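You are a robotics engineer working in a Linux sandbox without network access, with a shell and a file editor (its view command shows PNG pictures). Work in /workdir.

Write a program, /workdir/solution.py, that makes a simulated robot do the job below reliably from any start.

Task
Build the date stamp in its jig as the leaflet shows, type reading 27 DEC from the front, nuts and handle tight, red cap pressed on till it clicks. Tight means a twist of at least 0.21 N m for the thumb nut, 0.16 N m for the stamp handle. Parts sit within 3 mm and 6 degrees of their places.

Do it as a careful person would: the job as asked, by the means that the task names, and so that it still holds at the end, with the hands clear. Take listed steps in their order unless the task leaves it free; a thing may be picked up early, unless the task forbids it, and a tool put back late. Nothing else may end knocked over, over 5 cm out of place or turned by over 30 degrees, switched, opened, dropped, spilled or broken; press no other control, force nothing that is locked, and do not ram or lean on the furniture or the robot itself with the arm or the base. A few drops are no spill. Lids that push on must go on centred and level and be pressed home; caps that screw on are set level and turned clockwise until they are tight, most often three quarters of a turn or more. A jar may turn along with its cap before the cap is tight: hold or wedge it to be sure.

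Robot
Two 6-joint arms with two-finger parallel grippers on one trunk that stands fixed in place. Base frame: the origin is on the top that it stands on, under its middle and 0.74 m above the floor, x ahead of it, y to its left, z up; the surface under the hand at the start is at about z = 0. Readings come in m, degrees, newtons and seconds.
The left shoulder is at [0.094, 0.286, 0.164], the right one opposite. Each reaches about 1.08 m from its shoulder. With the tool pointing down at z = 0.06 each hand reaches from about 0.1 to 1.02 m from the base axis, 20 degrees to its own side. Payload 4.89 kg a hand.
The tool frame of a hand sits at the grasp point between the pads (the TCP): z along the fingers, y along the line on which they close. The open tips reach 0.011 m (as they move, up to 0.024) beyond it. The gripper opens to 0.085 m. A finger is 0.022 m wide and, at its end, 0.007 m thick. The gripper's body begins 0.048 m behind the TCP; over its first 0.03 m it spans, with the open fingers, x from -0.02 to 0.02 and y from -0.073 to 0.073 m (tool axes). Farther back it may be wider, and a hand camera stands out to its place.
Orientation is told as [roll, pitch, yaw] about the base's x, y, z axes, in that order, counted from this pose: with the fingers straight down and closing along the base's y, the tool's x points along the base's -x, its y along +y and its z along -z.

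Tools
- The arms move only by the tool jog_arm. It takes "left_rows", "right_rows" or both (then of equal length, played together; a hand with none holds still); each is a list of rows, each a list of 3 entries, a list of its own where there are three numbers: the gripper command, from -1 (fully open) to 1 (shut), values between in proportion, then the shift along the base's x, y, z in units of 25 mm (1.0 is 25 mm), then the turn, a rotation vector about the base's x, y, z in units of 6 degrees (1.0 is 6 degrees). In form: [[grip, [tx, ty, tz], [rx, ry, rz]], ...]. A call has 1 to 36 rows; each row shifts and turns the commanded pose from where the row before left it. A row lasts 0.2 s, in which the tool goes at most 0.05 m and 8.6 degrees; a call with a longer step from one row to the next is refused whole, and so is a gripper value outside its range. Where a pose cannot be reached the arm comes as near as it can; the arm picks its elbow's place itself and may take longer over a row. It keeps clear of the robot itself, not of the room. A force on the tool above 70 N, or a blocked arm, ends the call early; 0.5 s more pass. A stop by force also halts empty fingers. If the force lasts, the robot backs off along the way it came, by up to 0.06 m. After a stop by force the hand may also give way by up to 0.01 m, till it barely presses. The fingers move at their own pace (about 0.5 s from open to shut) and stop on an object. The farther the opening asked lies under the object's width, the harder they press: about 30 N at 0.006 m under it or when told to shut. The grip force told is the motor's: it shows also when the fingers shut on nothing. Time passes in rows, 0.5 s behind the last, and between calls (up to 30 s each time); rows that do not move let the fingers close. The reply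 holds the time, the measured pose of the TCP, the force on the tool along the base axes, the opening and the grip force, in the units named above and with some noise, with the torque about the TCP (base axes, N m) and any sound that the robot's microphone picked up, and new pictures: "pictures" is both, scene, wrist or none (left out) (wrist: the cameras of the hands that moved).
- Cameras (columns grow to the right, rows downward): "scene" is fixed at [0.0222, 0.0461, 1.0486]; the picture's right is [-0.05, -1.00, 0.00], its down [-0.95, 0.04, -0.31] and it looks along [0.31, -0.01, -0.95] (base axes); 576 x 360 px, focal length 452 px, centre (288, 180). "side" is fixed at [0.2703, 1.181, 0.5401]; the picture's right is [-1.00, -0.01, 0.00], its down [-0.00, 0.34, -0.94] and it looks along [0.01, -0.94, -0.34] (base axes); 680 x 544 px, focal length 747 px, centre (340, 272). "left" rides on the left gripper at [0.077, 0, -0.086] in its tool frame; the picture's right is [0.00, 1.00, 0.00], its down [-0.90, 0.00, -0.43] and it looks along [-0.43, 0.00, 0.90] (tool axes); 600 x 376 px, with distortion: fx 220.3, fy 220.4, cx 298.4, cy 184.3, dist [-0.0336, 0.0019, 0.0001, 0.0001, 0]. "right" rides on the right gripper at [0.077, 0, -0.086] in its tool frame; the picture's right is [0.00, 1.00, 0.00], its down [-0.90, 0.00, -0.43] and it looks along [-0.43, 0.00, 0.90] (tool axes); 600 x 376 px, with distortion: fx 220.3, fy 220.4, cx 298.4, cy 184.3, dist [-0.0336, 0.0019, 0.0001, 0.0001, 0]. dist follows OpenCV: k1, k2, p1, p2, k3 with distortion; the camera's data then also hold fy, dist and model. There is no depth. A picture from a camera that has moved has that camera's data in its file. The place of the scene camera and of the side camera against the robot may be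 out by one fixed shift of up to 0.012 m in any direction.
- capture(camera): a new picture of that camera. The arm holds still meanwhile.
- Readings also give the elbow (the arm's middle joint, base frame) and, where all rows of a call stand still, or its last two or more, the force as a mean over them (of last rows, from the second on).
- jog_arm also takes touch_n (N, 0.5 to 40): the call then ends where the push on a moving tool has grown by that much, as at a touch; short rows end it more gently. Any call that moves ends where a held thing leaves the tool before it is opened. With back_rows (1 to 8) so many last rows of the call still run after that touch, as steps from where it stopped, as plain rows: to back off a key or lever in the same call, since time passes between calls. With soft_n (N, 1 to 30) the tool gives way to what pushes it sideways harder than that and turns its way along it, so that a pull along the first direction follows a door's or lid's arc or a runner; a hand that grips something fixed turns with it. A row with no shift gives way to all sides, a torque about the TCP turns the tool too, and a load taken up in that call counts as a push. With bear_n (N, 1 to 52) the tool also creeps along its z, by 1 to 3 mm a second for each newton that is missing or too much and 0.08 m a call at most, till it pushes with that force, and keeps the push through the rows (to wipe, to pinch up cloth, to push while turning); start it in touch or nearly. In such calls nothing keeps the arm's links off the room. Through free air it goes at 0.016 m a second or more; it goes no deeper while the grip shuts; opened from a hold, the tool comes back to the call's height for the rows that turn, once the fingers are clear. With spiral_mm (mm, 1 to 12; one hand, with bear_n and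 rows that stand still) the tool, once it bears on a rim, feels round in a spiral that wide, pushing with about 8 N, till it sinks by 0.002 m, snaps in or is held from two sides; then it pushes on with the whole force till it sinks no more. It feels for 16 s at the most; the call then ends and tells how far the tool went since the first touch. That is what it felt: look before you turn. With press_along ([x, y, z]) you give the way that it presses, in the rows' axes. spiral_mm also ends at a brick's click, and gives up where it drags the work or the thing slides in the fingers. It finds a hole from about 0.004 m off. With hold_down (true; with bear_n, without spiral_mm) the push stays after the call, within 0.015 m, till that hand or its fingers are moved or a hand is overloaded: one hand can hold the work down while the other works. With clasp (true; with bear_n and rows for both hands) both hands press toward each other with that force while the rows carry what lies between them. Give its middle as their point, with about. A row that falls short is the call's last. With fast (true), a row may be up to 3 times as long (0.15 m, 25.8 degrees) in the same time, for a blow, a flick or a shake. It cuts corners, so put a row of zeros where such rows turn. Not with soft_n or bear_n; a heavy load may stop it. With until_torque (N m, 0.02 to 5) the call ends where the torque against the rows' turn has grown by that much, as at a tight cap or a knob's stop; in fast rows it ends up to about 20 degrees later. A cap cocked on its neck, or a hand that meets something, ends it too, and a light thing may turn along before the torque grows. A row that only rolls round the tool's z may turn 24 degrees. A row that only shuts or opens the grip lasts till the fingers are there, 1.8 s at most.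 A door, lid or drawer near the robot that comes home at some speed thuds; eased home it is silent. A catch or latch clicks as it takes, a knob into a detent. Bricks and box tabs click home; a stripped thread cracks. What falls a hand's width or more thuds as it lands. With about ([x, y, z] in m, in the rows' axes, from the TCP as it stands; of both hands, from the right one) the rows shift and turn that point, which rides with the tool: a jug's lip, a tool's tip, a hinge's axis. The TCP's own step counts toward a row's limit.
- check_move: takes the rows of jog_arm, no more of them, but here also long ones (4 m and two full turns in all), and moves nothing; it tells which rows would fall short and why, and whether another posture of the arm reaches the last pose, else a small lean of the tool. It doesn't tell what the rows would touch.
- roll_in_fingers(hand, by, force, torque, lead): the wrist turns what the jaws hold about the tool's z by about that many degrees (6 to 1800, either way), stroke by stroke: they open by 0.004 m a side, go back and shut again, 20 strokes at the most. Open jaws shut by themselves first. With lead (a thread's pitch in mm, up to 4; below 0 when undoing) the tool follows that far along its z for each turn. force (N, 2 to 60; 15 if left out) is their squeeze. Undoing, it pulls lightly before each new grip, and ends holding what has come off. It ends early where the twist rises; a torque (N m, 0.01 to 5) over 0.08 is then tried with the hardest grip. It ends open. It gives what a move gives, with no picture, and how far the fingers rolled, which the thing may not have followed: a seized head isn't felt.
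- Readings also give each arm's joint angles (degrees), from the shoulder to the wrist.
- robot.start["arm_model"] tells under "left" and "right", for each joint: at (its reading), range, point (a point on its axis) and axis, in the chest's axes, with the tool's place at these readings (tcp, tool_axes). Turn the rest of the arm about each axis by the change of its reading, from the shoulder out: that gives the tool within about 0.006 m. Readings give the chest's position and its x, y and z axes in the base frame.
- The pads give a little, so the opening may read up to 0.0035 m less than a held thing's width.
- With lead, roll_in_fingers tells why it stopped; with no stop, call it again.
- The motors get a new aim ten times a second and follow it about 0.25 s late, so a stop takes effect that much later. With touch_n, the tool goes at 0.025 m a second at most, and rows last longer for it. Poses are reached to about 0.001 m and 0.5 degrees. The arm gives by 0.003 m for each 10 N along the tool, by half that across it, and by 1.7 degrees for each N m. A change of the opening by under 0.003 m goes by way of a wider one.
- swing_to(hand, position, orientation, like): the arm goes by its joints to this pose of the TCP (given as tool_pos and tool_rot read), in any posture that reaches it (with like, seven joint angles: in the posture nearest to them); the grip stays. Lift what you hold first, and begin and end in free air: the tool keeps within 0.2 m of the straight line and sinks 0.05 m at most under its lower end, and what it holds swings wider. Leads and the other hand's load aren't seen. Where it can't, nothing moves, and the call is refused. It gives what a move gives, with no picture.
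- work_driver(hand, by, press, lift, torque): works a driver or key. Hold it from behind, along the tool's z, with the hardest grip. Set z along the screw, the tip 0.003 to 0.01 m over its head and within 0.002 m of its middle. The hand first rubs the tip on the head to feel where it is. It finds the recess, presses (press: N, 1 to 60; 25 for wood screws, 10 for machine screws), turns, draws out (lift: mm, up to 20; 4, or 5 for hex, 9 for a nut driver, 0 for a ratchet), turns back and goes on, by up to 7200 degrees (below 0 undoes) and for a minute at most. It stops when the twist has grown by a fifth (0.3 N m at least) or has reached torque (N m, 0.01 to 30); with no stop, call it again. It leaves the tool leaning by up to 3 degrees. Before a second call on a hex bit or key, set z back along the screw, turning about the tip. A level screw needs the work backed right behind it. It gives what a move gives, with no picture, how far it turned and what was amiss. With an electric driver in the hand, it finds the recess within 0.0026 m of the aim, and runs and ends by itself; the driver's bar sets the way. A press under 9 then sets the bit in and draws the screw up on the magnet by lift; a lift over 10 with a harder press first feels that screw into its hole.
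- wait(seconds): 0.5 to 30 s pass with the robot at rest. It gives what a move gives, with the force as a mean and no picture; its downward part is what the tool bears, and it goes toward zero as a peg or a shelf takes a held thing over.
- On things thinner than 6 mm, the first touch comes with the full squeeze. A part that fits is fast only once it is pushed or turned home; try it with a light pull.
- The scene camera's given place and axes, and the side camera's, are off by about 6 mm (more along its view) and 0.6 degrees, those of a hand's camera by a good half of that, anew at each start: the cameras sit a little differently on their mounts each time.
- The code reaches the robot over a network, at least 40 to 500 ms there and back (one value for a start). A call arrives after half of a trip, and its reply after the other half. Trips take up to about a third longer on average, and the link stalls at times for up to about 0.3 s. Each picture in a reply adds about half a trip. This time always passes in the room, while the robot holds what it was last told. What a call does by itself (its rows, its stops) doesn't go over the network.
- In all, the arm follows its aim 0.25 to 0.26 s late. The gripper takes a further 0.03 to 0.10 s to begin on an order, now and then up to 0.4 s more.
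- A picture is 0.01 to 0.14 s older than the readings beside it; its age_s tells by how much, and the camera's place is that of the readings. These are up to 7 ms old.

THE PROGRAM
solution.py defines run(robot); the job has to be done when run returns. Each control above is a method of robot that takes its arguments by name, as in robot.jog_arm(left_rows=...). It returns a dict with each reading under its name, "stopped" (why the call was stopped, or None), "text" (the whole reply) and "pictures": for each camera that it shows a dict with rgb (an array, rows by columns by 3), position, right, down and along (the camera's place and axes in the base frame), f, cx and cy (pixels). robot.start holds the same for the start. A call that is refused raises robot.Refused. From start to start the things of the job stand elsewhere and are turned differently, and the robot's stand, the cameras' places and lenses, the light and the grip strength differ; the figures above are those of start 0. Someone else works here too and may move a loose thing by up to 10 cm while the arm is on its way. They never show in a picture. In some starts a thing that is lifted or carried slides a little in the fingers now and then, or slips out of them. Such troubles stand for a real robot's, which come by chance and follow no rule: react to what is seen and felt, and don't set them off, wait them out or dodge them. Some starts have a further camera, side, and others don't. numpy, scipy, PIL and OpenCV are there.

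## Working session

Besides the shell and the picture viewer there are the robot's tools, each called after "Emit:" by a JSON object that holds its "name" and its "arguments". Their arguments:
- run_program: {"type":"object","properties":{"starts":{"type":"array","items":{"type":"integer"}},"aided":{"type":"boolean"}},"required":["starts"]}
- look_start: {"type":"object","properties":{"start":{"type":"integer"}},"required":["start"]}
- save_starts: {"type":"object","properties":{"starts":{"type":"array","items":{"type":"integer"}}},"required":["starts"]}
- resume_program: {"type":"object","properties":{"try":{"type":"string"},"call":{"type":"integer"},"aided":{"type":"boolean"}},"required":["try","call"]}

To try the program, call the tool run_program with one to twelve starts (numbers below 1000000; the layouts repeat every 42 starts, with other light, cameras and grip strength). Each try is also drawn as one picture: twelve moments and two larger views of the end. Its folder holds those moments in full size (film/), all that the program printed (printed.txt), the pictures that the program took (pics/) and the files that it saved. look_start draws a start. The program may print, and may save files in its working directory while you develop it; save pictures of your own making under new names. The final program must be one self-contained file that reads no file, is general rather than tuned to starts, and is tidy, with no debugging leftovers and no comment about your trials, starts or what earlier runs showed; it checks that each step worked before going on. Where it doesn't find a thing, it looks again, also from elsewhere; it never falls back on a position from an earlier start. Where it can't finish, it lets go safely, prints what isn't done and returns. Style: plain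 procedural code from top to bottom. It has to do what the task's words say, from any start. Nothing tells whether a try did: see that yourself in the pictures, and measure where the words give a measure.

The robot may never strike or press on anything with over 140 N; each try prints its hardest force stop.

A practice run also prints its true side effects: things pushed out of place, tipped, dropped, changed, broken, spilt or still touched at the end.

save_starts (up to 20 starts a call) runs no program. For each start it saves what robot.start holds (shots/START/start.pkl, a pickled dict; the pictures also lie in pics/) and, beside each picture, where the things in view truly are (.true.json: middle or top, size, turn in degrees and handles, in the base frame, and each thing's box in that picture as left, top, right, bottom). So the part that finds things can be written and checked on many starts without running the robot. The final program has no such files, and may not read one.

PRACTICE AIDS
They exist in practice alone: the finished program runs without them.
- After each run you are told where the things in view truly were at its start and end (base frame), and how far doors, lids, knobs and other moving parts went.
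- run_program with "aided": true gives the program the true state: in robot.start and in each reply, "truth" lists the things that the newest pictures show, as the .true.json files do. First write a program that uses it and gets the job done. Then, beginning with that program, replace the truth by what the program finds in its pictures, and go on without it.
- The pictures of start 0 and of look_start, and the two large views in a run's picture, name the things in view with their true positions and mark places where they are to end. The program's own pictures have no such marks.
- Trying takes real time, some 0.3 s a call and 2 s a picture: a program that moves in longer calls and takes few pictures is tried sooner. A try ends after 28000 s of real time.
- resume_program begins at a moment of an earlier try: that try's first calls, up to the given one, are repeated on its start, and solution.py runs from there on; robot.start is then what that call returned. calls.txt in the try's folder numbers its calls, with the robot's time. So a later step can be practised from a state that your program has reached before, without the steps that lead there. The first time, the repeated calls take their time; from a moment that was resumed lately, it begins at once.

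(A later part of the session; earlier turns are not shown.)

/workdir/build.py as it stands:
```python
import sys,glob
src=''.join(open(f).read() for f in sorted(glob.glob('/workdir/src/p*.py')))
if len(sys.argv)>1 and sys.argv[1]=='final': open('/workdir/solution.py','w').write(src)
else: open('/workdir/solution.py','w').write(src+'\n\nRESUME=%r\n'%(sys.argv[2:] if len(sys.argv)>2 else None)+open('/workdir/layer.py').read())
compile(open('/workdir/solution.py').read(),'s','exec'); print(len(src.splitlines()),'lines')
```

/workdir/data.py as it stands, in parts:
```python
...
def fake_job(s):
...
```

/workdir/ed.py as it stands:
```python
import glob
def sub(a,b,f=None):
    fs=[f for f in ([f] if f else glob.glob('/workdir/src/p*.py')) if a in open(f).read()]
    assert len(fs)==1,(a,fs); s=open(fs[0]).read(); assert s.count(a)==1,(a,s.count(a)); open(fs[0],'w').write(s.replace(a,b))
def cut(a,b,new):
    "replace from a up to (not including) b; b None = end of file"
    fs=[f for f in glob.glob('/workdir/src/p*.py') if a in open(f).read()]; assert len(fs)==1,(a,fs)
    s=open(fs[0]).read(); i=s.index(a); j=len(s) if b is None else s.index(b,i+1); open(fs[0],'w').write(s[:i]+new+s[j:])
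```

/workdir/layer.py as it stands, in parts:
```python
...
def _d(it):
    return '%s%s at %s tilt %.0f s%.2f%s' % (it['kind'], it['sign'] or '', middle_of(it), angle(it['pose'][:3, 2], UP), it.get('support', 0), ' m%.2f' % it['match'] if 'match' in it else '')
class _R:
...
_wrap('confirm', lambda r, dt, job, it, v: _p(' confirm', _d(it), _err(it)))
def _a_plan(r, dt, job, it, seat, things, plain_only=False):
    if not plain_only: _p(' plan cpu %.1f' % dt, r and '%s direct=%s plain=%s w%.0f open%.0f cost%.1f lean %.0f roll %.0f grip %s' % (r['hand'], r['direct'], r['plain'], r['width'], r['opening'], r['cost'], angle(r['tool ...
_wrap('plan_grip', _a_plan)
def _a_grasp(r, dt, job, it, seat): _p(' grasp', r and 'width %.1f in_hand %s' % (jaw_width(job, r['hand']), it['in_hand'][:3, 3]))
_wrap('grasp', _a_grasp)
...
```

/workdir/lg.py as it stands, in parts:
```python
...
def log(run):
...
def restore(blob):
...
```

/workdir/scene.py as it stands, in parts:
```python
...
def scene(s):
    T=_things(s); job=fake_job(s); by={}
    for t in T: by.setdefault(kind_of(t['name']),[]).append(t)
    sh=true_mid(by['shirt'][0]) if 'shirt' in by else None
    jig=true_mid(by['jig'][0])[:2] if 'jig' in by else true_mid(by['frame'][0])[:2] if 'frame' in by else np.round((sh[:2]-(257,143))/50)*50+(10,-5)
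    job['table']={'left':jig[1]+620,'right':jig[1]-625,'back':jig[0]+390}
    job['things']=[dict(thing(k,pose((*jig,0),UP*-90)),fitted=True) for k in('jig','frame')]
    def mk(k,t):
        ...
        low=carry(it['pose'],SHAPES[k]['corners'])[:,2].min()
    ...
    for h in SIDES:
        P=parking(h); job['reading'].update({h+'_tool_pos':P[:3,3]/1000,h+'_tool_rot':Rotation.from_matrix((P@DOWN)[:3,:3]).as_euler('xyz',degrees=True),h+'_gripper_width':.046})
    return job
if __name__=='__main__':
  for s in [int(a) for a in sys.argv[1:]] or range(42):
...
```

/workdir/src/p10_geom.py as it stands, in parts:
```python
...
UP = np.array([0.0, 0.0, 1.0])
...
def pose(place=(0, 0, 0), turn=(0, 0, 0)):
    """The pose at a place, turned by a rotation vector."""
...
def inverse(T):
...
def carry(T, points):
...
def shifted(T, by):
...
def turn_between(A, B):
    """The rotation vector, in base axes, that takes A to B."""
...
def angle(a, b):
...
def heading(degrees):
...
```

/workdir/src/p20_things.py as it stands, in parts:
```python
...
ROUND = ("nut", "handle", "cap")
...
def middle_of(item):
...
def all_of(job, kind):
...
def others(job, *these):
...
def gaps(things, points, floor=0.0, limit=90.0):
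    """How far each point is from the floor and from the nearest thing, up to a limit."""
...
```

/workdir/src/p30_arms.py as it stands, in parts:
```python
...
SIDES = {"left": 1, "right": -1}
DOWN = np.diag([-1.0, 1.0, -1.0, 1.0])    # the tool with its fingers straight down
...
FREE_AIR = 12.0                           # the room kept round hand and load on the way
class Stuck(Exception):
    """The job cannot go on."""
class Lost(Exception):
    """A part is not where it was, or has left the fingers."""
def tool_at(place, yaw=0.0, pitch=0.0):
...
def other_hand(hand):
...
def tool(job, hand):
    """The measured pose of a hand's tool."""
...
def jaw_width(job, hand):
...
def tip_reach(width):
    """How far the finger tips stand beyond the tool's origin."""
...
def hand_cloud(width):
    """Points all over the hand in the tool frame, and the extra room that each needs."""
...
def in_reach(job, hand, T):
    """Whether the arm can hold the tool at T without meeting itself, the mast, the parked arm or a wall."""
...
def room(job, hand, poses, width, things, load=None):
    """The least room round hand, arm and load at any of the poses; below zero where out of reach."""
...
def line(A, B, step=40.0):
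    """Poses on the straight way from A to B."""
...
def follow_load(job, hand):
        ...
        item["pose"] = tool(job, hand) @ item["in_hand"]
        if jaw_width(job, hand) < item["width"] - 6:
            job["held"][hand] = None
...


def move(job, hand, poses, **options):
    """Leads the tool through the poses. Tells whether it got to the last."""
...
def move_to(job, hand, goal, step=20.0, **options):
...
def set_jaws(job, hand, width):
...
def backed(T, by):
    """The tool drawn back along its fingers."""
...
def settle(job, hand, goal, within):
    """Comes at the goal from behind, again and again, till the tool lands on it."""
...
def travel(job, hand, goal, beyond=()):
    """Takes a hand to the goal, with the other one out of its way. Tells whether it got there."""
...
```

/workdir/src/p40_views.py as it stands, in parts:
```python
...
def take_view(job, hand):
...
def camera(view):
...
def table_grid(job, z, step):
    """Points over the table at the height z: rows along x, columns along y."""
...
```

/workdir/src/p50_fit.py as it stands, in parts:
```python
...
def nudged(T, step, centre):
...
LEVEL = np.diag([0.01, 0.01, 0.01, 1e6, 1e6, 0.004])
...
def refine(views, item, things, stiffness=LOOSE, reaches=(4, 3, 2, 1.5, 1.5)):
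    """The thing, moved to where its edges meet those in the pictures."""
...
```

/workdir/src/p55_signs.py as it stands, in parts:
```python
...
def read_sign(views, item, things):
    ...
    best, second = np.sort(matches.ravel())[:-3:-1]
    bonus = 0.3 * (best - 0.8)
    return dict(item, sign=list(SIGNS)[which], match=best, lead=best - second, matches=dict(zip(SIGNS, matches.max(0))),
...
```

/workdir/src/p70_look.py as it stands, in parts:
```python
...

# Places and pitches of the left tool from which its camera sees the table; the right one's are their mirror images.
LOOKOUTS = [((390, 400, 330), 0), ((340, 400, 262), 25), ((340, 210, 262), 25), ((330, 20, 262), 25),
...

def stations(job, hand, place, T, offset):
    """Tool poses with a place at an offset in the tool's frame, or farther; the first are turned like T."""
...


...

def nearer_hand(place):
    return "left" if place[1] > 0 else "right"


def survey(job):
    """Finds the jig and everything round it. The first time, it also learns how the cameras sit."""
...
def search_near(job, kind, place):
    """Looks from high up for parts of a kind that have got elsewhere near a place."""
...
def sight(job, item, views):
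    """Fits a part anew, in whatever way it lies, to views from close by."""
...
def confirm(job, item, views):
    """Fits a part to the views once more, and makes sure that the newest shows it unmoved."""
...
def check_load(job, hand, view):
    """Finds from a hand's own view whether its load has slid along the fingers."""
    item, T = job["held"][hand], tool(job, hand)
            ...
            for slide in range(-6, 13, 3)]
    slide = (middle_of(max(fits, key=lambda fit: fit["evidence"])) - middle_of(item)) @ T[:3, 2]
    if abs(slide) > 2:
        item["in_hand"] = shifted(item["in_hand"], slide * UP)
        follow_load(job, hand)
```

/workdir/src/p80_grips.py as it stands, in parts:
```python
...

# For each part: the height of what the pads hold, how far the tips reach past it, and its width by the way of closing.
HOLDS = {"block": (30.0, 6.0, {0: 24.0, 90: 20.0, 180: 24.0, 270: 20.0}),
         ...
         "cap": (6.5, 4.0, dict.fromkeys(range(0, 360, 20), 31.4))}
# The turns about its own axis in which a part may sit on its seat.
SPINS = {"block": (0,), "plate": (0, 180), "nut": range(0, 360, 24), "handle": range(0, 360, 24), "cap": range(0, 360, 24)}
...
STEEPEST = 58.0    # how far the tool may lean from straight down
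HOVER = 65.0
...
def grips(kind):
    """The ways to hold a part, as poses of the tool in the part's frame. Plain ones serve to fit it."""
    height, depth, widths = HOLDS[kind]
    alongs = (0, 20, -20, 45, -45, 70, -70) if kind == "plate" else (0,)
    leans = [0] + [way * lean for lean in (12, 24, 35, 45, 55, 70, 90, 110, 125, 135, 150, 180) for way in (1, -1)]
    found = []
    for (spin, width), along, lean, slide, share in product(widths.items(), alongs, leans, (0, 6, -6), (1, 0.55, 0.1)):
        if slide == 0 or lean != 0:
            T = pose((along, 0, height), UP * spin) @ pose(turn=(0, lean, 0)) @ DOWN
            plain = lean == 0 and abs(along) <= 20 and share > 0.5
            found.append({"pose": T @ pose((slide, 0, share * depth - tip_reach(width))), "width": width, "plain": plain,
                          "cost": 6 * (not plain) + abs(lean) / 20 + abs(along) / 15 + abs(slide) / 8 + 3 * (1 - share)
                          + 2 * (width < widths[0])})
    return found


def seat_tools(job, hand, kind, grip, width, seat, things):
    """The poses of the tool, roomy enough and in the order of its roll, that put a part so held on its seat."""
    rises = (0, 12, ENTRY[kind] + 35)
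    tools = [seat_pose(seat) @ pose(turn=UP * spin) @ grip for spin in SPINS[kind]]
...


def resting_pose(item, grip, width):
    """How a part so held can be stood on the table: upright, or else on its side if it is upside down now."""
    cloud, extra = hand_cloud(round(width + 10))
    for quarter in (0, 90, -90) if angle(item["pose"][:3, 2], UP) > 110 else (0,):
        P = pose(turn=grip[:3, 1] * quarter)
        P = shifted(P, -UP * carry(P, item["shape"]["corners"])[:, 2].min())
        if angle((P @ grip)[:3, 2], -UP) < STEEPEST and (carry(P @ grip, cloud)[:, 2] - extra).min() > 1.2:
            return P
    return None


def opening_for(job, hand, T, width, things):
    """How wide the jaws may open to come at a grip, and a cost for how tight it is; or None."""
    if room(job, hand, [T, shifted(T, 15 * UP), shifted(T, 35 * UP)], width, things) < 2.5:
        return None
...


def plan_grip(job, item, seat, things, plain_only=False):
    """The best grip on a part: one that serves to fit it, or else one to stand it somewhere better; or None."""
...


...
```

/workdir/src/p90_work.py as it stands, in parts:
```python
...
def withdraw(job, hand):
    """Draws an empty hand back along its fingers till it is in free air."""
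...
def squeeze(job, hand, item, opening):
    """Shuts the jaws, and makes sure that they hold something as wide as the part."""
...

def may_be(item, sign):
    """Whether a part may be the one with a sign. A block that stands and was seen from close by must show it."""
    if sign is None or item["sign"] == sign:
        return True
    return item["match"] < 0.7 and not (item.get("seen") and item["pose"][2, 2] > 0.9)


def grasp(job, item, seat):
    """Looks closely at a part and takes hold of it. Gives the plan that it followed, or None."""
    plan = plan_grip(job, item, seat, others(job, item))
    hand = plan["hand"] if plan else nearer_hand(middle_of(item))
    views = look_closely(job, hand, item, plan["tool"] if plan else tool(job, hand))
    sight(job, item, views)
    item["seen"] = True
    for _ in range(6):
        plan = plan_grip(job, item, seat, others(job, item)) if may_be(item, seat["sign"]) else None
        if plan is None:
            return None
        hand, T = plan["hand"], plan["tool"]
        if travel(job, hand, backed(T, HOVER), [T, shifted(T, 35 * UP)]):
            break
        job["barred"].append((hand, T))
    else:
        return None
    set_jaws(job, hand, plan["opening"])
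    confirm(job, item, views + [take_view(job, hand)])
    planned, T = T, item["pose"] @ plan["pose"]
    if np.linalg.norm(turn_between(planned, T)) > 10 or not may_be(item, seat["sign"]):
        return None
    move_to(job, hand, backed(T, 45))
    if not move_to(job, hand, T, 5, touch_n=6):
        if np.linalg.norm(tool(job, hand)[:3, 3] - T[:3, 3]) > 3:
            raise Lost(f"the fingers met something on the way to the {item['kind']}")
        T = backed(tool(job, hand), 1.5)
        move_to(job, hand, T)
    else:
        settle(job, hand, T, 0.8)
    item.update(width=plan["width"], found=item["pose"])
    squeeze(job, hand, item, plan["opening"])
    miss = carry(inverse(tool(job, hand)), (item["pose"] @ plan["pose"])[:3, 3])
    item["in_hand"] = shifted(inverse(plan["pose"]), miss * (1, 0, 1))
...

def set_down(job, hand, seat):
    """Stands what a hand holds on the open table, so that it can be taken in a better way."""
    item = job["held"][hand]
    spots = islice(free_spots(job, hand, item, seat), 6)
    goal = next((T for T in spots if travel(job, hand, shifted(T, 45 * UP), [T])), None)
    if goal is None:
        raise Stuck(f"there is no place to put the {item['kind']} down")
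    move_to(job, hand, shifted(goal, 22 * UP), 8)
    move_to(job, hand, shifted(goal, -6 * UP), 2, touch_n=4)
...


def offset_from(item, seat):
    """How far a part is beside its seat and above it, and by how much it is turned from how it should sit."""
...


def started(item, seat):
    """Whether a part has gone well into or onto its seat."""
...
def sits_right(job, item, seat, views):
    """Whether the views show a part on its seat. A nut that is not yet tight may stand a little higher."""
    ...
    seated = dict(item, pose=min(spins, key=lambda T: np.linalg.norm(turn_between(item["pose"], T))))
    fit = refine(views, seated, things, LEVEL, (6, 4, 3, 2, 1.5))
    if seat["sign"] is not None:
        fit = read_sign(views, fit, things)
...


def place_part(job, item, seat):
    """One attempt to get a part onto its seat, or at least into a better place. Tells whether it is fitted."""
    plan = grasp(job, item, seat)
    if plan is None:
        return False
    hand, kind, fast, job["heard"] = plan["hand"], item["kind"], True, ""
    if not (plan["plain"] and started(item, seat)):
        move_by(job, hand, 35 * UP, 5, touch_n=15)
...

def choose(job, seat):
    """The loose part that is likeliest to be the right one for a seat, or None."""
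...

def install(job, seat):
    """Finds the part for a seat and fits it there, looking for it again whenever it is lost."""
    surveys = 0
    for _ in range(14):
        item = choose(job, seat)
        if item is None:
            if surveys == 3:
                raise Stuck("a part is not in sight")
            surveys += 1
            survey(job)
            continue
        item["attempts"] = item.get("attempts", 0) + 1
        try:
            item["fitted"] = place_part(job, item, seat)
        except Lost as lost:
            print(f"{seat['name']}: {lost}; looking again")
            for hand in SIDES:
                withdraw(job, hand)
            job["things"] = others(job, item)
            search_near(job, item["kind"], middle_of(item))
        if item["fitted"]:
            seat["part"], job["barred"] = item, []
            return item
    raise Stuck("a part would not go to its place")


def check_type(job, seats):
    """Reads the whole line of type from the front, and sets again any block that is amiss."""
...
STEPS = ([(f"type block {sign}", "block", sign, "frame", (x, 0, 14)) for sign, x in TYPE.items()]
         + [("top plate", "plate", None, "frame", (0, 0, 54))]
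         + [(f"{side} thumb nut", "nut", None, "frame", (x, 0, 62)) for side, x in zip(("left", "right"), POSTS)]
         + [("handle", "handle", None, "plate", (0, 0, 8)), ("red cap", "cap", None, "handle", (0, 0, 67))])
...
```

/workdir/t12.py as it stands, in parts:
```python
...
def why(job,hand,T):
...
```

View /workdir/v/a.png

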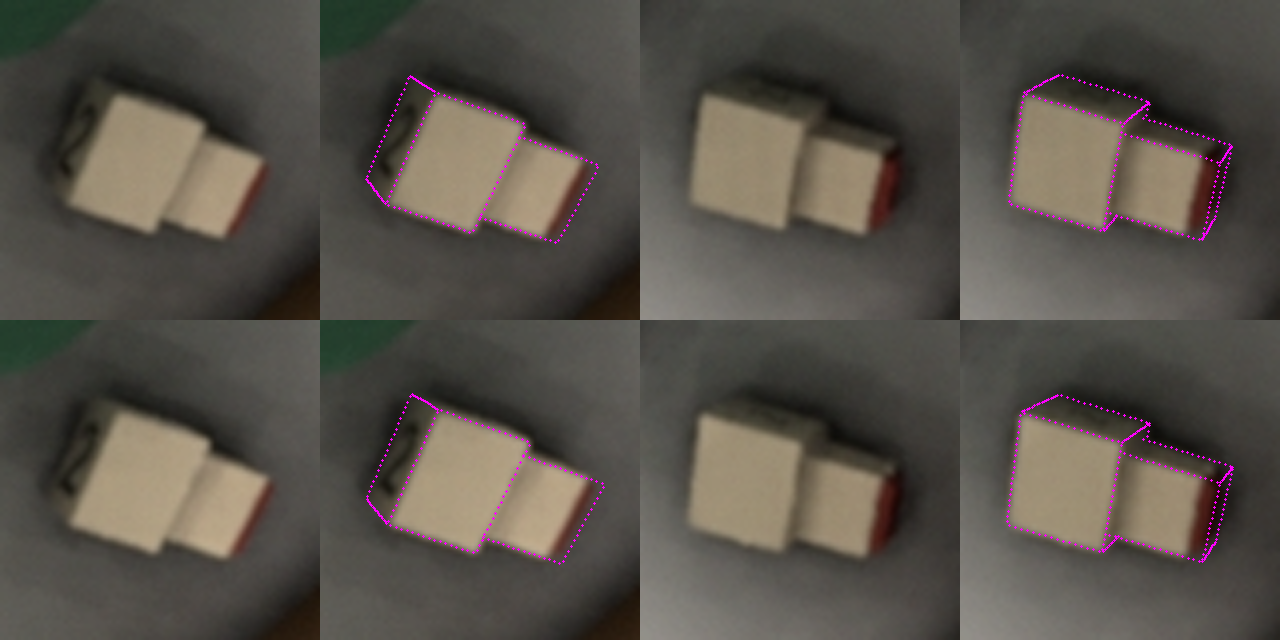

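```bash
cd /workdir; cp -r src src_018; cat > e1.py <<'E'
from ed import *
cut('# For each part: the height of what the pads hold','# The turns about its own axis','''def hold(place, depth, widths, cost=0.0, turn=(0, 0, 0), slides=(0, 6, -6), floor=-np.inf):
    """A place on a part that the pads can hold: how far the tips reach past it, its width by the way of closing,
    how far off their middle it may lie, and the height on the part that the tips must stay above."""
    return {"pose": pose(place, turn), "depth": depth, "widths": widths, "cost": cost, "slides": slides, "floor": floor}


def all_round(width):
    return dict.fromkeys(range(0, 360, 20), width)


AWKWARD = 6.0    # the cost of a grip that serves only to put the part somewhere better
HOLDS = {"block": [hold((0, 0, 30), 6, {0: 24, 90: 20, 180: 24, 270: 20}),
                   hold((0, 0, 20), 6, {0: 40, 180: 40}, AWKWARD, turn=(90, 0, 0))],
         "plate": [hold((x, 0, 4), 2.5, {0: 28, 180: 28}, abs(x) / 15) for x in (0, 20, -20)]
         + [hold((0, 0, 13), 3.5, all_round(6), AWKWARD, slides=(0, 5, -5, 9, -9), floor=9.4)],
         "nut": [hold((0, 0, 10.3), 4.8, all_round(27.6))],
         "handle": [hold((0, 0, 55), 10, all_round(33.6))],
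         "cap": [hold((0, 0, 6.5), 4, all_round(31.4))]}
''')
cut('    height, depth, widths = HOLDS[kind]','def seat_tools','''    leans = [0] + [way * lean for lean in (12, 24, 35, 45, 55, 70, 90, 110, 125, 135, 150, 180) for way in (1, -1)]
    found = []
    for part in HOLDS[kind]:
        for (spin, width), lean, slide, share in product(part["widths"].items(), leans, part["slides"], (1, 0.55, 0.1)):
            tips = part["pose"] @ pose(turn=UP * spin) @ pose(turn=(0, lean, 0)) @ DOWN @ pose((slide, 0, share * part["depth"]))
            if (slide and not lean) or tips[2, 3] - 11 * abs(tips[2, 0]) < part["floor"]:
                continue
            plain = lean == 0 and share > 0.5 and part["cost"] < AWKWARD
            found.append({"pose": backed(tips, tip_reach(width)), "width": width, "plain": plain,
                          "cost": part["cost"] + AWKWARD * (not plain and part["cost"] < AWKWARD) + abs(lean) / 20
                          + abs(slide) / 8 + 3 * (1 - share) + 2 * (width < part["widths"][0])})
    return found


''')
cut('def resting_pose','def opening_for','''def resting_pose(item, grip, width):
    """The best way to put down a part so held: upright, or on its side, or as it lies now.
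    Gives how often it must be put down in all till it stands, and the pose."""
    cloud, extra = hand_cloud(round(width + 10))
    tilt = angle(item["pose"][:3, 2], UP)
    ways = [(1, np.eye(4))] + [(2, pose(turn=grip[:3, 1] * quarter)) for quarter in (90, -90) if tilt > 110]
    for stages, P in ways + [(2 + (tilt > 110), item["pose"])] * int(tilt > 60):
        P = shifted(P, -UP * carry(P, item["shape"]["corners"])[:, 2].min())
        if angle((P @ grip)[:3, 2], -UP) < STEEPEST and (carry(P @ grip, cloud)[:, 2] - extra).min() > 1.2:
            return stages, P
    return np.inf, None


''')
cut('def plan_grip',None,'''def is_barred(job, hand, T):
    return any(hand == barred and np.allclose(T[:3, :3], B[:3, :3], atol=0.15) and np.allclose(T[:3, 3], B[:3, 3], atol=8)
               for barred, B in job["barred"])


def plan_grip(job, item, seat, things, most=3):
    """The best grip on a part, or None. It serves to fit the part, or else to put it down so many times at most."""
    choices, turned = [], {hand: tool(job, hand)[:3, :3] for hand in SIDES}
    for grip in grips(item["kind"]):
        T = item["pose"] @ grip["pose"]
        if T[2, 2] < -np.cos(np.radians(STEEPEST)) and (grip["plain"] or most):
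            for hand, side in SIDES.items():
                swing = (3 - np.trace(T[:3, :3].T @ turned[hand])) / 4
                far_side = np.clip(-side * T[1, 3] / 100, -0.3, 1.5)
                choices.append((grip["cost"] + 3 * (1 + T[2, 2]) + 0.6 * swing + far_side, hand, grip, T))
    best = {"cost": np.inf}
    for cost, hand, grip, T in sorted(choices, key=lambda choice: choice[0]):
        if cost > best["cost"]:
            break
        if is_barred(job, hand, T) or not in_reach(job, hand, T):
            continue
        direct = grip["plain"] and bool(seat_tools(job, hand, item["kind"], grip["pose"], grip["width"], seat, things))
        stages = 0 if direct else resting_pose(item, grip["pose"], grip["width"])[0]
        cost += AWKWARD * (stages - (not grip["plain"]))
        opening = opening_for(job, hand, T, grip["width"], things) if stages <= most and cost < best["cost"] else None
        if opening is not None and cost + opening[1] < best["cost"]:
            best = dict(grip, hand=hand, tool=T, opening=opening[0], direct=direct, cost=cost + opening[1])
    return best if "hand" in best else None


def free_spots(job, hand, item, seat):
    """Poses of the tool that put the part in its hand on the open table, where it can then be taken in a better way."""
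    things, grip = others(job, item), inverse(item["in_hand"])
    stages, P = resting_pose(dict(item, pose=item["found"]), item["grip"], item["width"])
    if P is None:
        return
    spots = table_grid(job, 0, 25).reshape(-1, 3).astype(float)
    spots = spots[(spots[:, 0] > 130) & (spots[:, 1] > job["table"]["right"] + 130) & (spots[:, 1] < job["table"]["left"] - 130)]
    gap = gaps(things, spots + 8 * UP, -np.inf)
    cost = np.linalg.norm(spots - middle_of(item), axis=1) - 4 * np.minimum(gap, 80) + np.abs(spots[:, 0] - 330)
    for spot in spots[gap > 40][np.argsort(cost[gap > 40])][:150]:
        stands = [pose(spot, UP * yaw) @ shifted(P, -carry(P, item["shape"]["middle"]) * (1, 1, 0)) for yaw in range(0, 360, 30)]
        for stand in sorted(stands, key=lambda S: np.linalg.norm(turn_between(tool(job, hand), S @ grip))):
            T = stand @ grip
            if (gaps(things, carry(stand, item["shape"]["points"]), -np.inf).min() > 22
                    and room(job, hand, [shifted(T, 12 * UP), shifted(T, 45 * UP), backed(T, 50)], item["width"] + 12, things) > 11
                    and plan_grip(job, dict(item, pose=stand), seat, things, stages - 1)):
                yield T
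                break
''') if False else None
s=open('/workdir/src/p80_grips.py').read(); i=s.index('def plan_grip')
new=open('/workdir/e1.py').read(); new=new[new.index("def is_barred"):new.index("''') if False")]
open('/workdir/src/p80_grips.py','w').write(s[:i]+new)
sub('''if jaw_width(job, hand) < item["width"] - 6:''','''if jaw_width(job, hand) < max(item["width"] - 6, 1.5):''')
sub('''    bonus = 0.3 * (best - 0.8)''','''    bonus = 0.3 * (best - (0.8 if item["pose"][2, 2] > 0.7 else 0.6))''')
cut('def stations','def nearer_hand','''def stations(place, T, offset):
    """Tool poses with a place at an offset in the tool's frame, or farther; the first are turned like T."""
    yaw = np.degrees(np.arctan2(-T[0, 1], T[1, 1]))
    upright = [tool_at((0, 0, 0), yaw + more) for more in (0, 40, -40, 90, -90, 135, -135, 180)]
    leaning = [[pose(turn=lean * heading(way)) @ turn for turn in upright for way in range(0, 360, 45)] for lean in (25, 42)]
    for turns in [[T] + upright] + leaning:
        for farther, turn in product((0, 40, 90), turns):
            yield shifted(turn, place - carry(turn, np.add(offset, (0, 0, farther))))


def adds_a_side(station, place, views):
    """Whether the camera would see a place from above, and from another side than the views do."""
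    ray = carry(station, CAMERA_ON_HAND) - place
    return angle(ray, UP) < 58 and all(angle(ray, camera(view)[:3, 3] - place) > 15 for view in views)


def look_at(job, hand, place, T, size=20.0, asides=(65, -65), views=()):
    """Adds views from several sides of something of a size at a place, with the tool turned like T if it can be."""
    views = list(views)
    for aside in asides:
        roomy = (station for station in stations(place, T, (20 + 0.25 * size, aside, 85 + 0.7 * size))
                 if adds_a_side(station, place, views)
                 and room(job, hand, [station], jaw_width(job, hand), job["things"]) > FREE_AIR)
        if any(travel(job, hand, station) for station in islice(roomy, 4)):
            views.append(take_view(job, hand))
            T = tool(job, hand)
    return views


def look_closely(job, hand, item, T):
    """Views of a part from two sides, by the given hand or, where that cannot get there, by the other."""
    place, size = middle_of(item), item["shape"]["radius"]
    views = look_at(job, hand, place, T, size)
    if len(views) < 2:
        views = look_at(job, other_hand(hand), place, tool(job, other_hand(hand)), size, views=views)
    return views


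''')
sub('''# Places and pitches of the left tool''','''CAMERA_ON_HAND = (77.0, 0.0, -86.0)
# Places and pitches of the left tool''')
sub('''    slide = (middle_of(max(fits, key=lambda fit: fit["evidence"])) - middle_of(item)) @ T[:3, 2]
    if abs(slide) > 2:
        item["in_hand"] = shifted(item["in_hand"], slide * UP)
''','''    slide = max((middle_of(max(fits, key=lambda fit: fit["evidence"])) - middle_of(item)) @ T[:3, 2], -item["slid"])
    if abs(slide) > 2:
        item.update(in_hand=shifted(item["in_hand"], slide * UP), slid=item["slid"] + slide)
''')
sub('''"""Finds from a hand's own view whether its load has slid along the fingers."""''','''"""Finds from a hand's own view how far its load has slid toward the finger tips."""''')
cut('def may_be','def set_down','''def may_be(item, sign):
    """Whether a part may be the one with a sign. A block that stands and was seen from close by must show it."""
    if sign is None or item["sign"] == sign:
        return True
    return item["match"] < 0.8 if item["pose"][2, 2] < 0.9 else item["match"] < 0.7 and not item.get("seen")


def inspect(job, item, seat):
    """Looks closely at a part, if it can with the hand that is to take it. Gives the views."""
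    plan = plan_grip(job, item, seat, others(job, item))
    hand = plan["hand"] if plan else nearer_hand(middle_of(item))
    views = look_closely(job, hand, item, plan["tool"] if plan else tool(job, hand))
    sight(job, item, views)
    item["seen"] = True
    return views


def hover_over(job, item, seat):
    """Brings a hand to the start of the best grip on a part that it can get to. Gives the plan."""
    for _ in range(6):
        plan = plan_grip(job, item, seat, others(job, item))
        if plan is None:
            break
        if travel(job, plan["hand"], backed(plan["tool"], HOVER), [plan["tool"], shifted(plan["tool"], 35 * UP)]):
            return plan
        job["barred"].append((plan["hand"], plan["tool"]))
    raise Lost(f"no hand gets at the {item['kind']}")


def grasp(job, item, seat, views):
    """Takes hold of a part that the views show. Gives the plan that it followed, or None."""
    plan = hover_over(job, item, seat)
    hand = plan["hand"]
    set_jaws(job, hand, plan["opening"])
    confirm(job, item, views + [take_view(job, hand)])
    T = item["pose"] @ plan["pose"]
    if np.linalg.norm(turn_between(plan["tool"], T)) > 10 or not may_be(item, seat["sign"]):
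        return None
    move_to(job, hand, backed(T, 45))
    if move_to(job, hand, T, 5, touch_n=6):
        settle(job, hand, T, 0.8)
    elif np.linalg.norm(tool(job, hand)[:3, 3] - T[:3, 3]) < 3:
        move_to(job, hand, backed(tool(job, hand), 1.5))
    else:
        job["barred"].append((hand, T))
        raise Lost(f"the fingers met something on the way to the {item['kind']}")
    item.update(width=plan["width"], grip=plan["pose"], found=item["pose"], slid=0.0)
    squeeze(job, hand, item, plan["opening"])
    miss = carry(inverse(tool(job, hand)), T[:3, 3])
    item["in_hand"] = shifted(inverse(plan["pose"]), miss * (1, 0, 1))
    job["held"][hand] = item
    return plan


''')
sub('''    """Stands what a hand holds on the open table, so that it can be taken in a better way."""
    item = job["held"][hand]
    spots = islice(free_spots(job, hand, item, seat), 6)
    goal = next((T for T in spots if travel(job, hand, shifted(T, 45 * UP), [T])), None)
    if goal is None:
        raise Stuck(f"there is no place to put the {item['kind']} down")
''','''    """Puts what a hand holds on the open table, so that it can be taken in a better way; or else back."""
    item = job["held"][hand]
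    spots = islice(free_spots(job, hand, item, seat), 6)
    goal = next((T for T in spots if travel(job, hand, shifted(T, 45 * UP), [T])), None)
    if goal is None:
        goal = item["found"] @ inverse(item["in_hand"])
        job["barred"].append((hand, goal))
        if not travel(job, hand, shifted(goal, 35 * UP), [goal]):
            raise Stuck(f"there is no place to put the {item['kind']} down")
''')
sub('''    fit = refine(views, seated, things, LEVEL, (6, 4, 3, 2, 1.5))
''','''    fit = max((refine(views, seated, things, LEVEL, reaches) for reaches in ((2, 1.5, 1.5), (6, 4, 3, 2, 1.5))),
              key=lambda fit: fit["evidence"])
''')
sub('''    plan = grasp(job, item, seat)
    if plan is None:
        return False
    hand, kind, fast, job["heard"] = plan["hand"], item["kind"], True, ""
''','''    kind, views = item["kind"], inspect(job, item, seat)
    if kind not in ROUND and started(item, seat) and sits_right(job, item, seat, views):
        return True
    plan = grasp(job, item, seat, views) if may_be(item, seat["sign"]) else None
    if plan is None:
        return False
    hand, fast, job["heard"] = plan["hand"], True, ""
''')
cut('def install','def check_type','''def install(job, seat):
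    """Finds the part for a seat and fits it there. When it is lost, it is looked for nearby, then everywhere."""
    losses = 0
    for _ in range(16):
        item = choose(job, seat)
        if item is None:
            survey(job)
            continue
        item["attempts"] = item.get("attempts", 0) + 1
        try:
            item["fitted"] = place_part(job, item, seat)
        except Lost as lost:
            print(f"{seat['name']}: {lost}; looking again")
            for hand in SIDES:
                withdraw(job, hand)
            job["things"], losses = others(job, item), losses + 1
            if losses % 2:
                search_near(job, item["kind"], middle_of(item))
            else:
                survey(job)
        if item["fitted"]:
            seat["part"], job["barred"] = item, []
            return
    raise Stuck(f"the {seat['name']} " + ("would not go to its place" if item else "is not in sight"))


''')
E
python3 e1.py && sed -i 's/def _a_plan(r, dt, job, it, seat, things, plain_only=False):/def _a_plan(r, dt, job, it, seat, things, most=3):/; s/    if not plain_only: _p/    if most == 3: _p/; s/def _a_grasp(r, dt, job, it, seat):/def _a_grasp(r, dt, job, it, seat, views):/' layer.py && python3 build.py && python3 t11.py
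```

```text
1786 lines
3 [ 215. -254.   10.] yaw -91 0 ('right', False, array([-0., -0., 36.]), 12, 24) board [ 310. -235.   10.] -580.0
4 [ 284. -294.   17.] yaw -51 5 ('right', False, array([-0., -0., 36.]), 12, 24) board [ 210. -235.   10.] -580.0
6 [ 257. -429.   10.] yaw 12 0 ('right', False, array([ 1., -0., 37.]), 24, 22) board [ 260. -285.   10.] -630.0
8 [ 257. -266.   10.] yaw 97 0 ('left', False, array([ 0.,  0., 33.]), 0, 24) board [ 360. -235.   10.] -580.0
10 [ 383. -239.   16.] yaw 76 10 ('right', False, array([ 0.,  0., 33.]), 0, 24) board [ 310. -285.   10.] -630.0
12 [ 336. -225.   17.] yaw -54 6 ('right', True, array([20.,  0., 25.]), 0, 46) board [ 260. -285.   10.] -630.0
18 [ 447. -314.   10.] yaw -77 0 ('right', True, array([20.,  0., 25.]), 0, 40) board [ 354. -281.   10.] -630.0
21 [ 248. -308.   10.] yaw -111 0 ('right', False, array([ 0., -0., 36.]), 12, 24) board [ 360. -285.   10.] -630.0
22 [ 301. -469.   25.] yaw -102 9 ('right', False, array([ 0., -0., 36.]), 12, 24) board [ 260. -385.   10.] -730.0
24 [ 201. -241.   10.] yaw 81 0 ('right', False, array([-1.,  0., 26.]), 12, 46) board [ 310. -335.   10.] -680.0
27 [ 148. -266.   10.] yaw 66 0 ('right', False, array([ 4.,  0., 27.]), 24, 46) board [ 260. -335.   10.] -680.0
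29 [ 202. -458.   10.] yaw 86 0 ('right', False, array([ 1., -5., 36.]), 35, 22) board [ 310. -335.   10.] -680.0
32 [ 342. -235.   29.] yaw -90 0 ('right', True, array([-20.,   0.,  25.]), 0, 46) board [ 310. -235.   10.] -580.0
34 [ 244. -564.   10.] yaw 8 0 ('right', False, array([-0.,  0., 36.]), 12, 24) board [ 260. -385.   10.] -730.0
36 [ 222. -402.   10.] yaw -13 0 ('right', False, array([ 1.,  0., 37.]), 24, 24) board [ 310. -235.   10.] -580.0
37 [ 123. -270.   10.] yaw -85 0 None board [ 210. -235.   10.] -580.0
```

```bash
cd /workdir; cat > t14.py <<'E'
exec(open('/workdir/t12.py').read().split("if __name__")[0])
job=scene(37); it=all_of(job,'plate')[0]; things=others(job,it)
for t in things: print(t['kind'],middle_of(t).round(),end='; ')
print()
for hand in SIDES:
  for g in grips('plate'):
    T=it['pose']@g['pose']
    if T[2,2]>-0.5 or not in_reach(job,hand,T): continue
    print(hand,g['width'],g['pose'][:3,3].round(),T[:3,2].round(2),[round(room(job,hand,[x],g['width']+8,things),1) for x in (T,shifted(T,35*UP),backed(T,30))],round(room(job,hand,[backed(T,65)],46,things),1), why(job,hand,backed(T,65)),resting_pose(it,g['pose'],g['width'])[0])
E
python3 t14.py | awk 'NR%3==1' | head -50
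```

```text
Traceback (most recent call last):
  File "/workdir/t14.py", line 1, in <module>
    exec(open('/workdir/t12.py').read().split("if __name__")[0])
    ~~~~^^^^^^^^^^^^^^^^^^^^^^^^^^^^^^^^^^^^^^^^^^^^^^^^^^^^^^^^
  File "<string>", line 1
    exec(open('/workdir/scene.py').read().split("
                                                ^
SyntaxError: unterminated string literal (detected at line 1)
```

```bash
cd /workdir; sed -n '/^def why/,/return o/p' t12.py > why.py; sed -i "1s|.*|exec(open('/workdir/scene.py').read().split('if __name__')[0]); exec(open('/workdir/why.py').read())|" t14.py; python3 t14.py > v/o.txt; head -1 v/o.txt; wc -l v/o.txt; awk 'NR%3==2' v/o.txt | sed 's/np.float64//g' | head -50
```

```text
jig [210.  45.  14.]; frame [210.  45.  50.]; leaflet [ 472. -282.  132.]; handle [ 180. -265.   45.]; cap [ 180. -323.   16.]; nut [ 185. -132.   16.]; nut [ 180. -205.   16.]; block [226. 364.  26.]; block [108. 248.  20.]; block [206. 252.  26.]; block [333.  57.  20.]; block [272. 279.  26.]; board [ 210. -235.   10.]; shirt [457. 193.  56.]; 
219 v/o.txt
left 6 [ 2. 13. 33.] [-0.8  0.1 -0.6] [(-25.8), -inf, (-39.6)] -inf [] inf
left 6 [-2. 14. 34.] [-0.8 -0.2 -0.6] [(-23.0), -inf, (-35.1)] -36.8 [] inf
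left 6 [-10.   8.  33.] [-0.5 -0.7 -0.6] [(-11.9), -inf, (-7.1)] -3.3 [] inf
right 28 [-13.   0.  22.] [ 0.1 -0.6 -0.8] [(-3.9), (0.5), (7.4)] 13.9 [] inf
right 28 [-18.   0.  19.] [ 0.1 -0.6 -0.8] [(-4.3), (1.3), (9.9)] 17.0 [] inf
right 28 [-8.  0. 26.] [ 0.1 -0.6 -0.8] [(-8.5), -inf, (4.4)] 13.5 [] inf
right 28 [-16.   0.  20.] [ 0.1 -0.7 -0.7] [(-4.0), (2.7), (10.9)] -inf [] inf
right 28 [-20.   0.  15.] [ 0.1 -0.7 -0.7] [(-8.2), (3.6), (6.7)] -inf [] inf
right 28 [-11.   0.  24.] [ 0.1 -0.7 -0.7] [(-1.7), (2.2), (12.1)] -inf [] inf
right 28 [-18.   0.  17.] [ 0.1 -0.8 -0.6] [(-28.2), (5.8), -inf] -inf [] inf
right 28 [-22.   0.  12.] [ 0.1 -0.8 -0.6] [(-33.1), (1.9), -inf] -inf [] inf
right 28 [-15.   0.  22.] [ 0.1 -0.8 -0.6] [(-23.2), (4.7), -inf] -inf [] inf
right 28 [-13.   0.  22.] [ 0.1 -0.6 -0.8] [(-3.9), (0.5), (7.4)] 13.9 [] inf
right 28 [-8.  0. 26.] [ 0.1 -0.6 -0.8] [(-8.5), -inf, (4.4)] 13.5 [] inf
right 28 [-18.   0.  19.] [ 0.1 -0.6 -0.8] [(-4.3), (1.3), (9.9)] 17.0 [] inf
right 28 [-16.   0.  20.] [ 0.1 -0.7 -0.7] [(-2.6), (2.7), (10.9)] -inf [] inf
right 28 [-11.   0.  24.] [ 0.1 -0.7 -0.7] [(-1.7), (2.2), (12.1)] -inf [] inf
right 28 [-20.   0.  15.] [ 0.1 -0.7 -0.7] [(-6.5), (3.6), (6.7)] -inf [] inf
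right 28 [-18.   0.  17.] [ 0.1 -0.8 -0.6] [(-5.3), (5.8), -inf] -inf [] inf
right 28 [-15.   0.  22.] [ 0.1 -0.8 -0.6] [(-0.8), (4.7), -inf] -inf [] inf
right 28 [-22.   0.  12.] [ 0.1 -0.8 -0.6] [(-8.3), (7.0), -inf] -inf [] inf
right 28 [ 7.  0. 22.] [ 0.1 -0.6 -0.8] [(-11.0), -inf, (-4.2)] 7.2 [] inf
right 28 [ 2.  0. 19.] [ 0.1 -0.6 -0.8] [(-8.8), -inf, (-4.9)] 7.4 [] inf
right 28 [12.  0. 26.] [ 0.1 -0.6 -0.8] [(-10.8), -inf, (-6.3)] -inf ['wall-4'] inf
right 28 [ 4.  0. 20.] [ 0.1 -0.7 -0.7] [(-7.3), (-5.5), (0.7)] 10.7 [] inf
right 28 [ 0.  0. 15.] [ 0.1 -0.7 -0.7] [(-8.2), (-7.7), (3.6)] 12.8 [] inf
right 28 [ 9.  0. 24.] [ 0.1 -0.7 -0.7] [(-11.6), (-6.3), (-3.2)] 8.8 [] inf
right 28 [ 2.  0. 17.] [ 0.1 -0.8 -0.6] [(-28.2), (-7.0), (-10.9)] -inf [] inf
right 28 [-2.  0. 12.] [ 0.1 -0.8 -0.6] [(-33.1), (-5.1), -inf] -inf [] inf
right 28 [ 5.  0. 22.] [ 0.1 -0.8 -0.6] [(-23.2), (-5.1), (-6.0)] -inf [] inf
right 28 [ 7.  0. 22.] [ 0.1 -0.6 -0.8] [(-11.0), -inf, (-4.2)] 7.2 [] inf
right 28 [12.  0. 26.] [ 0.1 -0.6 -0.8] [(-10.8), -inf, (-6.3)] -inf ['wall-4'] inf
right 28 [ 2.  0. 19.] [ 0.1 -0.6 -0.8] [(-8.8), -inf, (-4.9)] 7.4 [] inf
right 28 [ 4.  0. 20.] [ 0.1 -0.7 -0.7] [(-7.3), (-5.5), (0.7)] 10.7 [] inf
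right 28 [ 9.  0. 24.] [ 0.1 -0.7 -0.7] [(-11.6), (-6.3), (-3.2)] 8.8 [] inf
right 28 [ 0.  0. 15.] [ 0.1 -0.7 -0.7] [(-6.5), (-7.7), (3.6)] 12.8 [] inf
right 28 [ 2.  0. 17.] [ 0.1 -0.8 -0.6] [(-4.4), (-7.0), (5.8)] -inf [] inf
right 28 [ 5.  0. 22.] [ 0.1 -0.8 -0.6] [(-7.4), (-5.1), (4.9)] -inf [] inf
right 28 [-2.  0. 12.] [ 0.1 -0.8 -0.6] [(-8.3), (-5.1), -inf] -inf [] inf
right 28 [-29.   0.  24.] [ 0.  -0.4 -0.9] [(0.9), -inf, -inf] -inf ['wall-31'] inf
right 28 [-35.   0.  22.] [ 0.  -0.4 -0.9] [(-1.5), -inf, -inf] -inf ['wall-24'] inf
right 28 [-33.   0.  22.] [ 0.1 -0.6 -0.8] [(-0.9), (11.2), (15.7)] 27.6 [] inf
right 28 [-38.   0.  19.] [ 0.1 -0.6 -0.8] [(-4.3), (13.0), (12.3)] 26.5 [] inf
right 28 [-28.   0.  26.] [ 0.1 -0.6 -0.8] [(1.9), (8.1), (16.5)] 22.5 [] inf
right 28 [-36.   0.  20.] [ 0.1 -0.7 -0.7] [(-4.0), (13.2), -inf] -inf [] inf
right 28 [-40.   0.  15.] [ 0.1 -0.7 -0.7] [(-8.2), (14.5), -inf] -inf [] inf
right 28 [-31.   0.  24.] [ 0.1 -0.7 -0.7] [(0.3), (9.5), -inf] -inf [] inf
right 28 [-29.   0.  24.] [ 0.  -0.4 -0.9] [(0.9), -inf, -inf] -inf ['wall-31'] inf
right 28 [-35.   0.  22.] [ 0.  -0.4 -0.9] [(-1.5), -inf, -inf] -inf ['wall-24'] inf
right 28 [-33.   0.  22.] [ 0.1 -0.6 -0.8] [(-0.9), (11.2), (15.7)] 27.6 [] inf
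```

```bash
cd /workdir; cat > e1.py <<'E'
from ed import *
sub('''def hold(place, depth, widths, cost=0.0, turn=(0, 0, 0), slides=(0, 6, -6), floor=-np.inf):
    """A place on a part that the pads can hold: how far the tips reach past it, its width by the way of closing,
    how far off their middle it may lie, and the height on the part that the tips must stay above."""
    return {"pose": pose(place, turn), "depth": depth, "widths": widths, "cost": cost, "slides": slides, "floor": floor}
''','''def hold(place, depth, widths, cost=0.0, turn=(0, 0, 0), slides=(0, 6, -6), floor=-np.inf, lifts=True):
    """A place on a part that the pads can hold: how far the tips reach past it, its width by the way of closing,
    how far off their middle it may lie, the height on the part that the tips must stay above, and whether
    the part can be lifted by it without swinging."""
    return {"pose": pose(place, turn), "depth": depth, "widths": widths, "cost": cost, "slides": slides,
            "floor": floor, "lifts": lifts}
''')
sub('''slides=(0, 5, -5, 9, -9), floor=9.4)],''','''slides=(0, 5, -5, 9, -9), floor=9.4)]
         + [hold((x, 0, 4), 2.5, {0: 28, 180: 28}, AWKWARD, lifts=False) for x in (50, -50, 70, -70, 86, -86)],''')
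sub('''"width": width, "plain": plain,
''','''"width": width, "plain": plain, "lifts": part["lifts"],
''')
sub('''        cost += AWKWARD * (stages - (not grip["plain"]))
''','''        if not grip["lifts"]:
            stages = stages + 2 if item["pose"][2, 3] < 3 else np.inf
        cost += AWKWARD * (stages - (not grip["plain"]))
''')
open('/workdir/src/p80_grips.py','a').write('''

def way_to_drag(job, hand, item, seat):
    """Poses of the tool that slide the part in its hand over the table, well into where it can be lifted; or None."""
    here, things, grip = tool(job, hand), others(job, item), item["in_hand"]
    rim = carry(grip, item["shape"]["points"][::2])
    least = min(8.0, gaps(things, carry(here, rim), -np.inf).min() - 1)
    for turn, far, way in product((0, 15, -15, 35, -35), range(60, 250, 30), range(0, 360, 10)):
        poses = line(here, nudged(here, np.concatenate([far * heading(way), turn * UP]), here[:3, 3]), 10)
        if (all(in_reach(job, hand, T) and gaps(things, carry(T, rim), -np.inf).min() > least for T in poses[::-1])
                and room(job, hand, poses + [backed(poses[-1], 50)], item["width"] + 8, things) > 1.5
                and all(plan_grip(job, dict(item, pose=T @ grip), seat, things, 1) for T in (poses[-4], poses[-1]))):
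            return poses
    return None
''')
sub('''def offset_from''','''def drag(job, hand, seat):
    """Slides what a hand holds by one end to where it can be taken in the middle."""
    item = job["held"][hand]
    poses = way_to_drag(job, hand, item, seat)
    if poses is None:
        job["barred"].append((hand, tool(job, hand)))
    else:
        move(job, hand, [shifted(T, 0.7 * UP) for T in poses], touch_n=8)
    job["held"][hand] = None
    set_jaws(job, hand, item["width"] + 8)
    withdraw(job, hand)


def offset_from''')
sub('''    hand, fast, job["heard"] = plan["hand"], True, ""
''','''    hand, fast, job["heard"] = plan["hand"], True, ""
    if not plan["lifts"]:
        drag(job, hand, seat)
        return False
''')
E
python3 e1.py; python3 build.py; cat > t15.py <<'E'
exec(open('/workdir/scene.py').read().split('if __name__')[0])
def put(job,h,P): job['reading'].update({h+'_tool_pos':P[:3,3]/1000,h+'_tool_rot':Rotation.from_matrix((P@DOWN)[:3,:3]).as_euler('xyz',degrees=True)})
def show(r): return r and (r['hand'],r['direct'],r['lifts'],r['width'],r['pose'][:3,3].round(),round(angle(r['tool'][:3,2],-UP)),r['opening'],round(r['cost'],1))
def play(job,it,seat):
    for k in range(4):
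        t0=time.time(); r=plan_grip(job,it,seat,others(job,it)); print('  ',middle_of(it).round(),'tilt %.0f'%angle(it['pose'][:3,2],UP),show(r),'%.1fs'%(time.time()-t0))
        if r is None or r['direct']: return
        it.update(width=r['width'],grip=r['pose'],found=it['pose'],in_hand=inverse(r['pose'])); put(job,r['hand'],r['tool']); t0=time.time()
        T=next(free_spots(job,r['hand'],it,seat),None) if r['lifts'] else (way_to_drag(job,r['hand'],it,seat) or [None])[-1]
        print('      spot %.1fs'%(time.time()-t0))
        if T is None: print('no spot'); return
        it['pose']=T@it['in_hand']
if __name__=='__main__':
  for s in (37,29,36,8):
    print(s); job=scene(s); seat=dict(zip(("name", "kind", "sign", "on", "place"), STEPS[5])); seat['base']=all_of(job,'frame')[0]
    play(job,choose(job,seat),seat)
  for run,P in (('018_start77',(465,154,10)),('018_start80',(229,137,12))):
    job=restore(log(run)['views'][22]['job']); job.update({k:v for k,v in fake_job(0).items() if k in('parked','robot')}); seat=dict(zip(("name", "kind", "sign", "on", "place"), STEPS[0])); seat['base']=all_of(job,'frame')[0]
    print(run); play(job,min(all_of(job,'block'),key=lambda t:np.linalg.norm(middle_of(t)-P)),seat)
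E
python3 t15.py
```

```text
1821 lines
37
   [ 123. -270.   10.] tilt 0 ('right', False, False, 28, array([-90.,   0.,  27.]), 24, 44, np.float64(22.2)) 1.4s
      spot 1.1s
   [ 100. -209.   11.] tilt 0 ('right', False, True, 6, array([-5.,  0., 36.]), 35, 24, np.float64(10.5)) 0.4s
      spot 0.2s
   [ 315. -280.   10.] tilt 0 ('right', True, True, 28, array([ 0.,  0., 25.]), 0, 46, np.float64(-0.2)) 0.1s
29
   [ 202. -458.   10.] tilt 0 ('right', False, True, 6, array([ 1., -5., 36.]), 35, 22, np.float64(11.2)) 0.5s
      spot 0.6s
   [ 165. -180.   11.] tilt 0 ('right', True, True, 28, array([20.,  0., 25.]), 0, 46, np.float64(1.3)) 0.1s
36
   [ 222. -402.   10.] tilt 0 ('right', False, True, 6, array([ 1.,  0., 37.]), 24, 24, np.float64(10.2)) 0.2s
      spot 0.1s
   [ 340. -430.   10.] tilt 0 ('right', True, True, 28, array([ 0.,  0., 25.]), 0, 46, np.float64(-0.3)) 0.1s
8
   [ 257. -266.   10.] tilt 0 ('left', False, True, 6, array([ 0.,  0., 33.]), 0, 24, np.float64(7.6)) 0.3s
      spot 0.1s
   [ 215. -180.   10.] tilt 0 ('right', True, True, 28, array([20.,  0., 25.]), 0, 46, np.float64(1.2)) 0.1s
018_start77
   [464. 154.  10.] tilt 90 ('left', False, True, 40, array([23., -2., 20.]), 20, 56, np.float64(20.1)) 2.3s
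      spot 0.1s
   [340. 353.  10.] tilt 90 ('left', False, True, 24, array([15., -0., 41.]), 55, 42, np.float64(9.8)) 0.1s
      spot 0.0s
   [340. 353.  20.] tilt 0 ('left', True, True, 24, array([ 0.,  0., 48.]), 0, 42, np.float64(0.0)) 0.0s
018_start80
   [229. 137.  12.] tilt 90 ('left', False, True, 40, array([ 0., 16., 20.]), 0, 52, np.float64(22.7)) 1.2s
      spot 0.5s
   [315.  55.  12.] tilt 90 ('left', False, True, 20, array([ 0., 19., 40.]), 45, 38, np.float64(13.5)) 0.3s
      spot 0.1s
   [315.  55.  20.] tilt 0 ('left', True, True, 24, array([ 0.,  0., 48.]), 0, 42, np.float64(-0.0)) 0.0s
```

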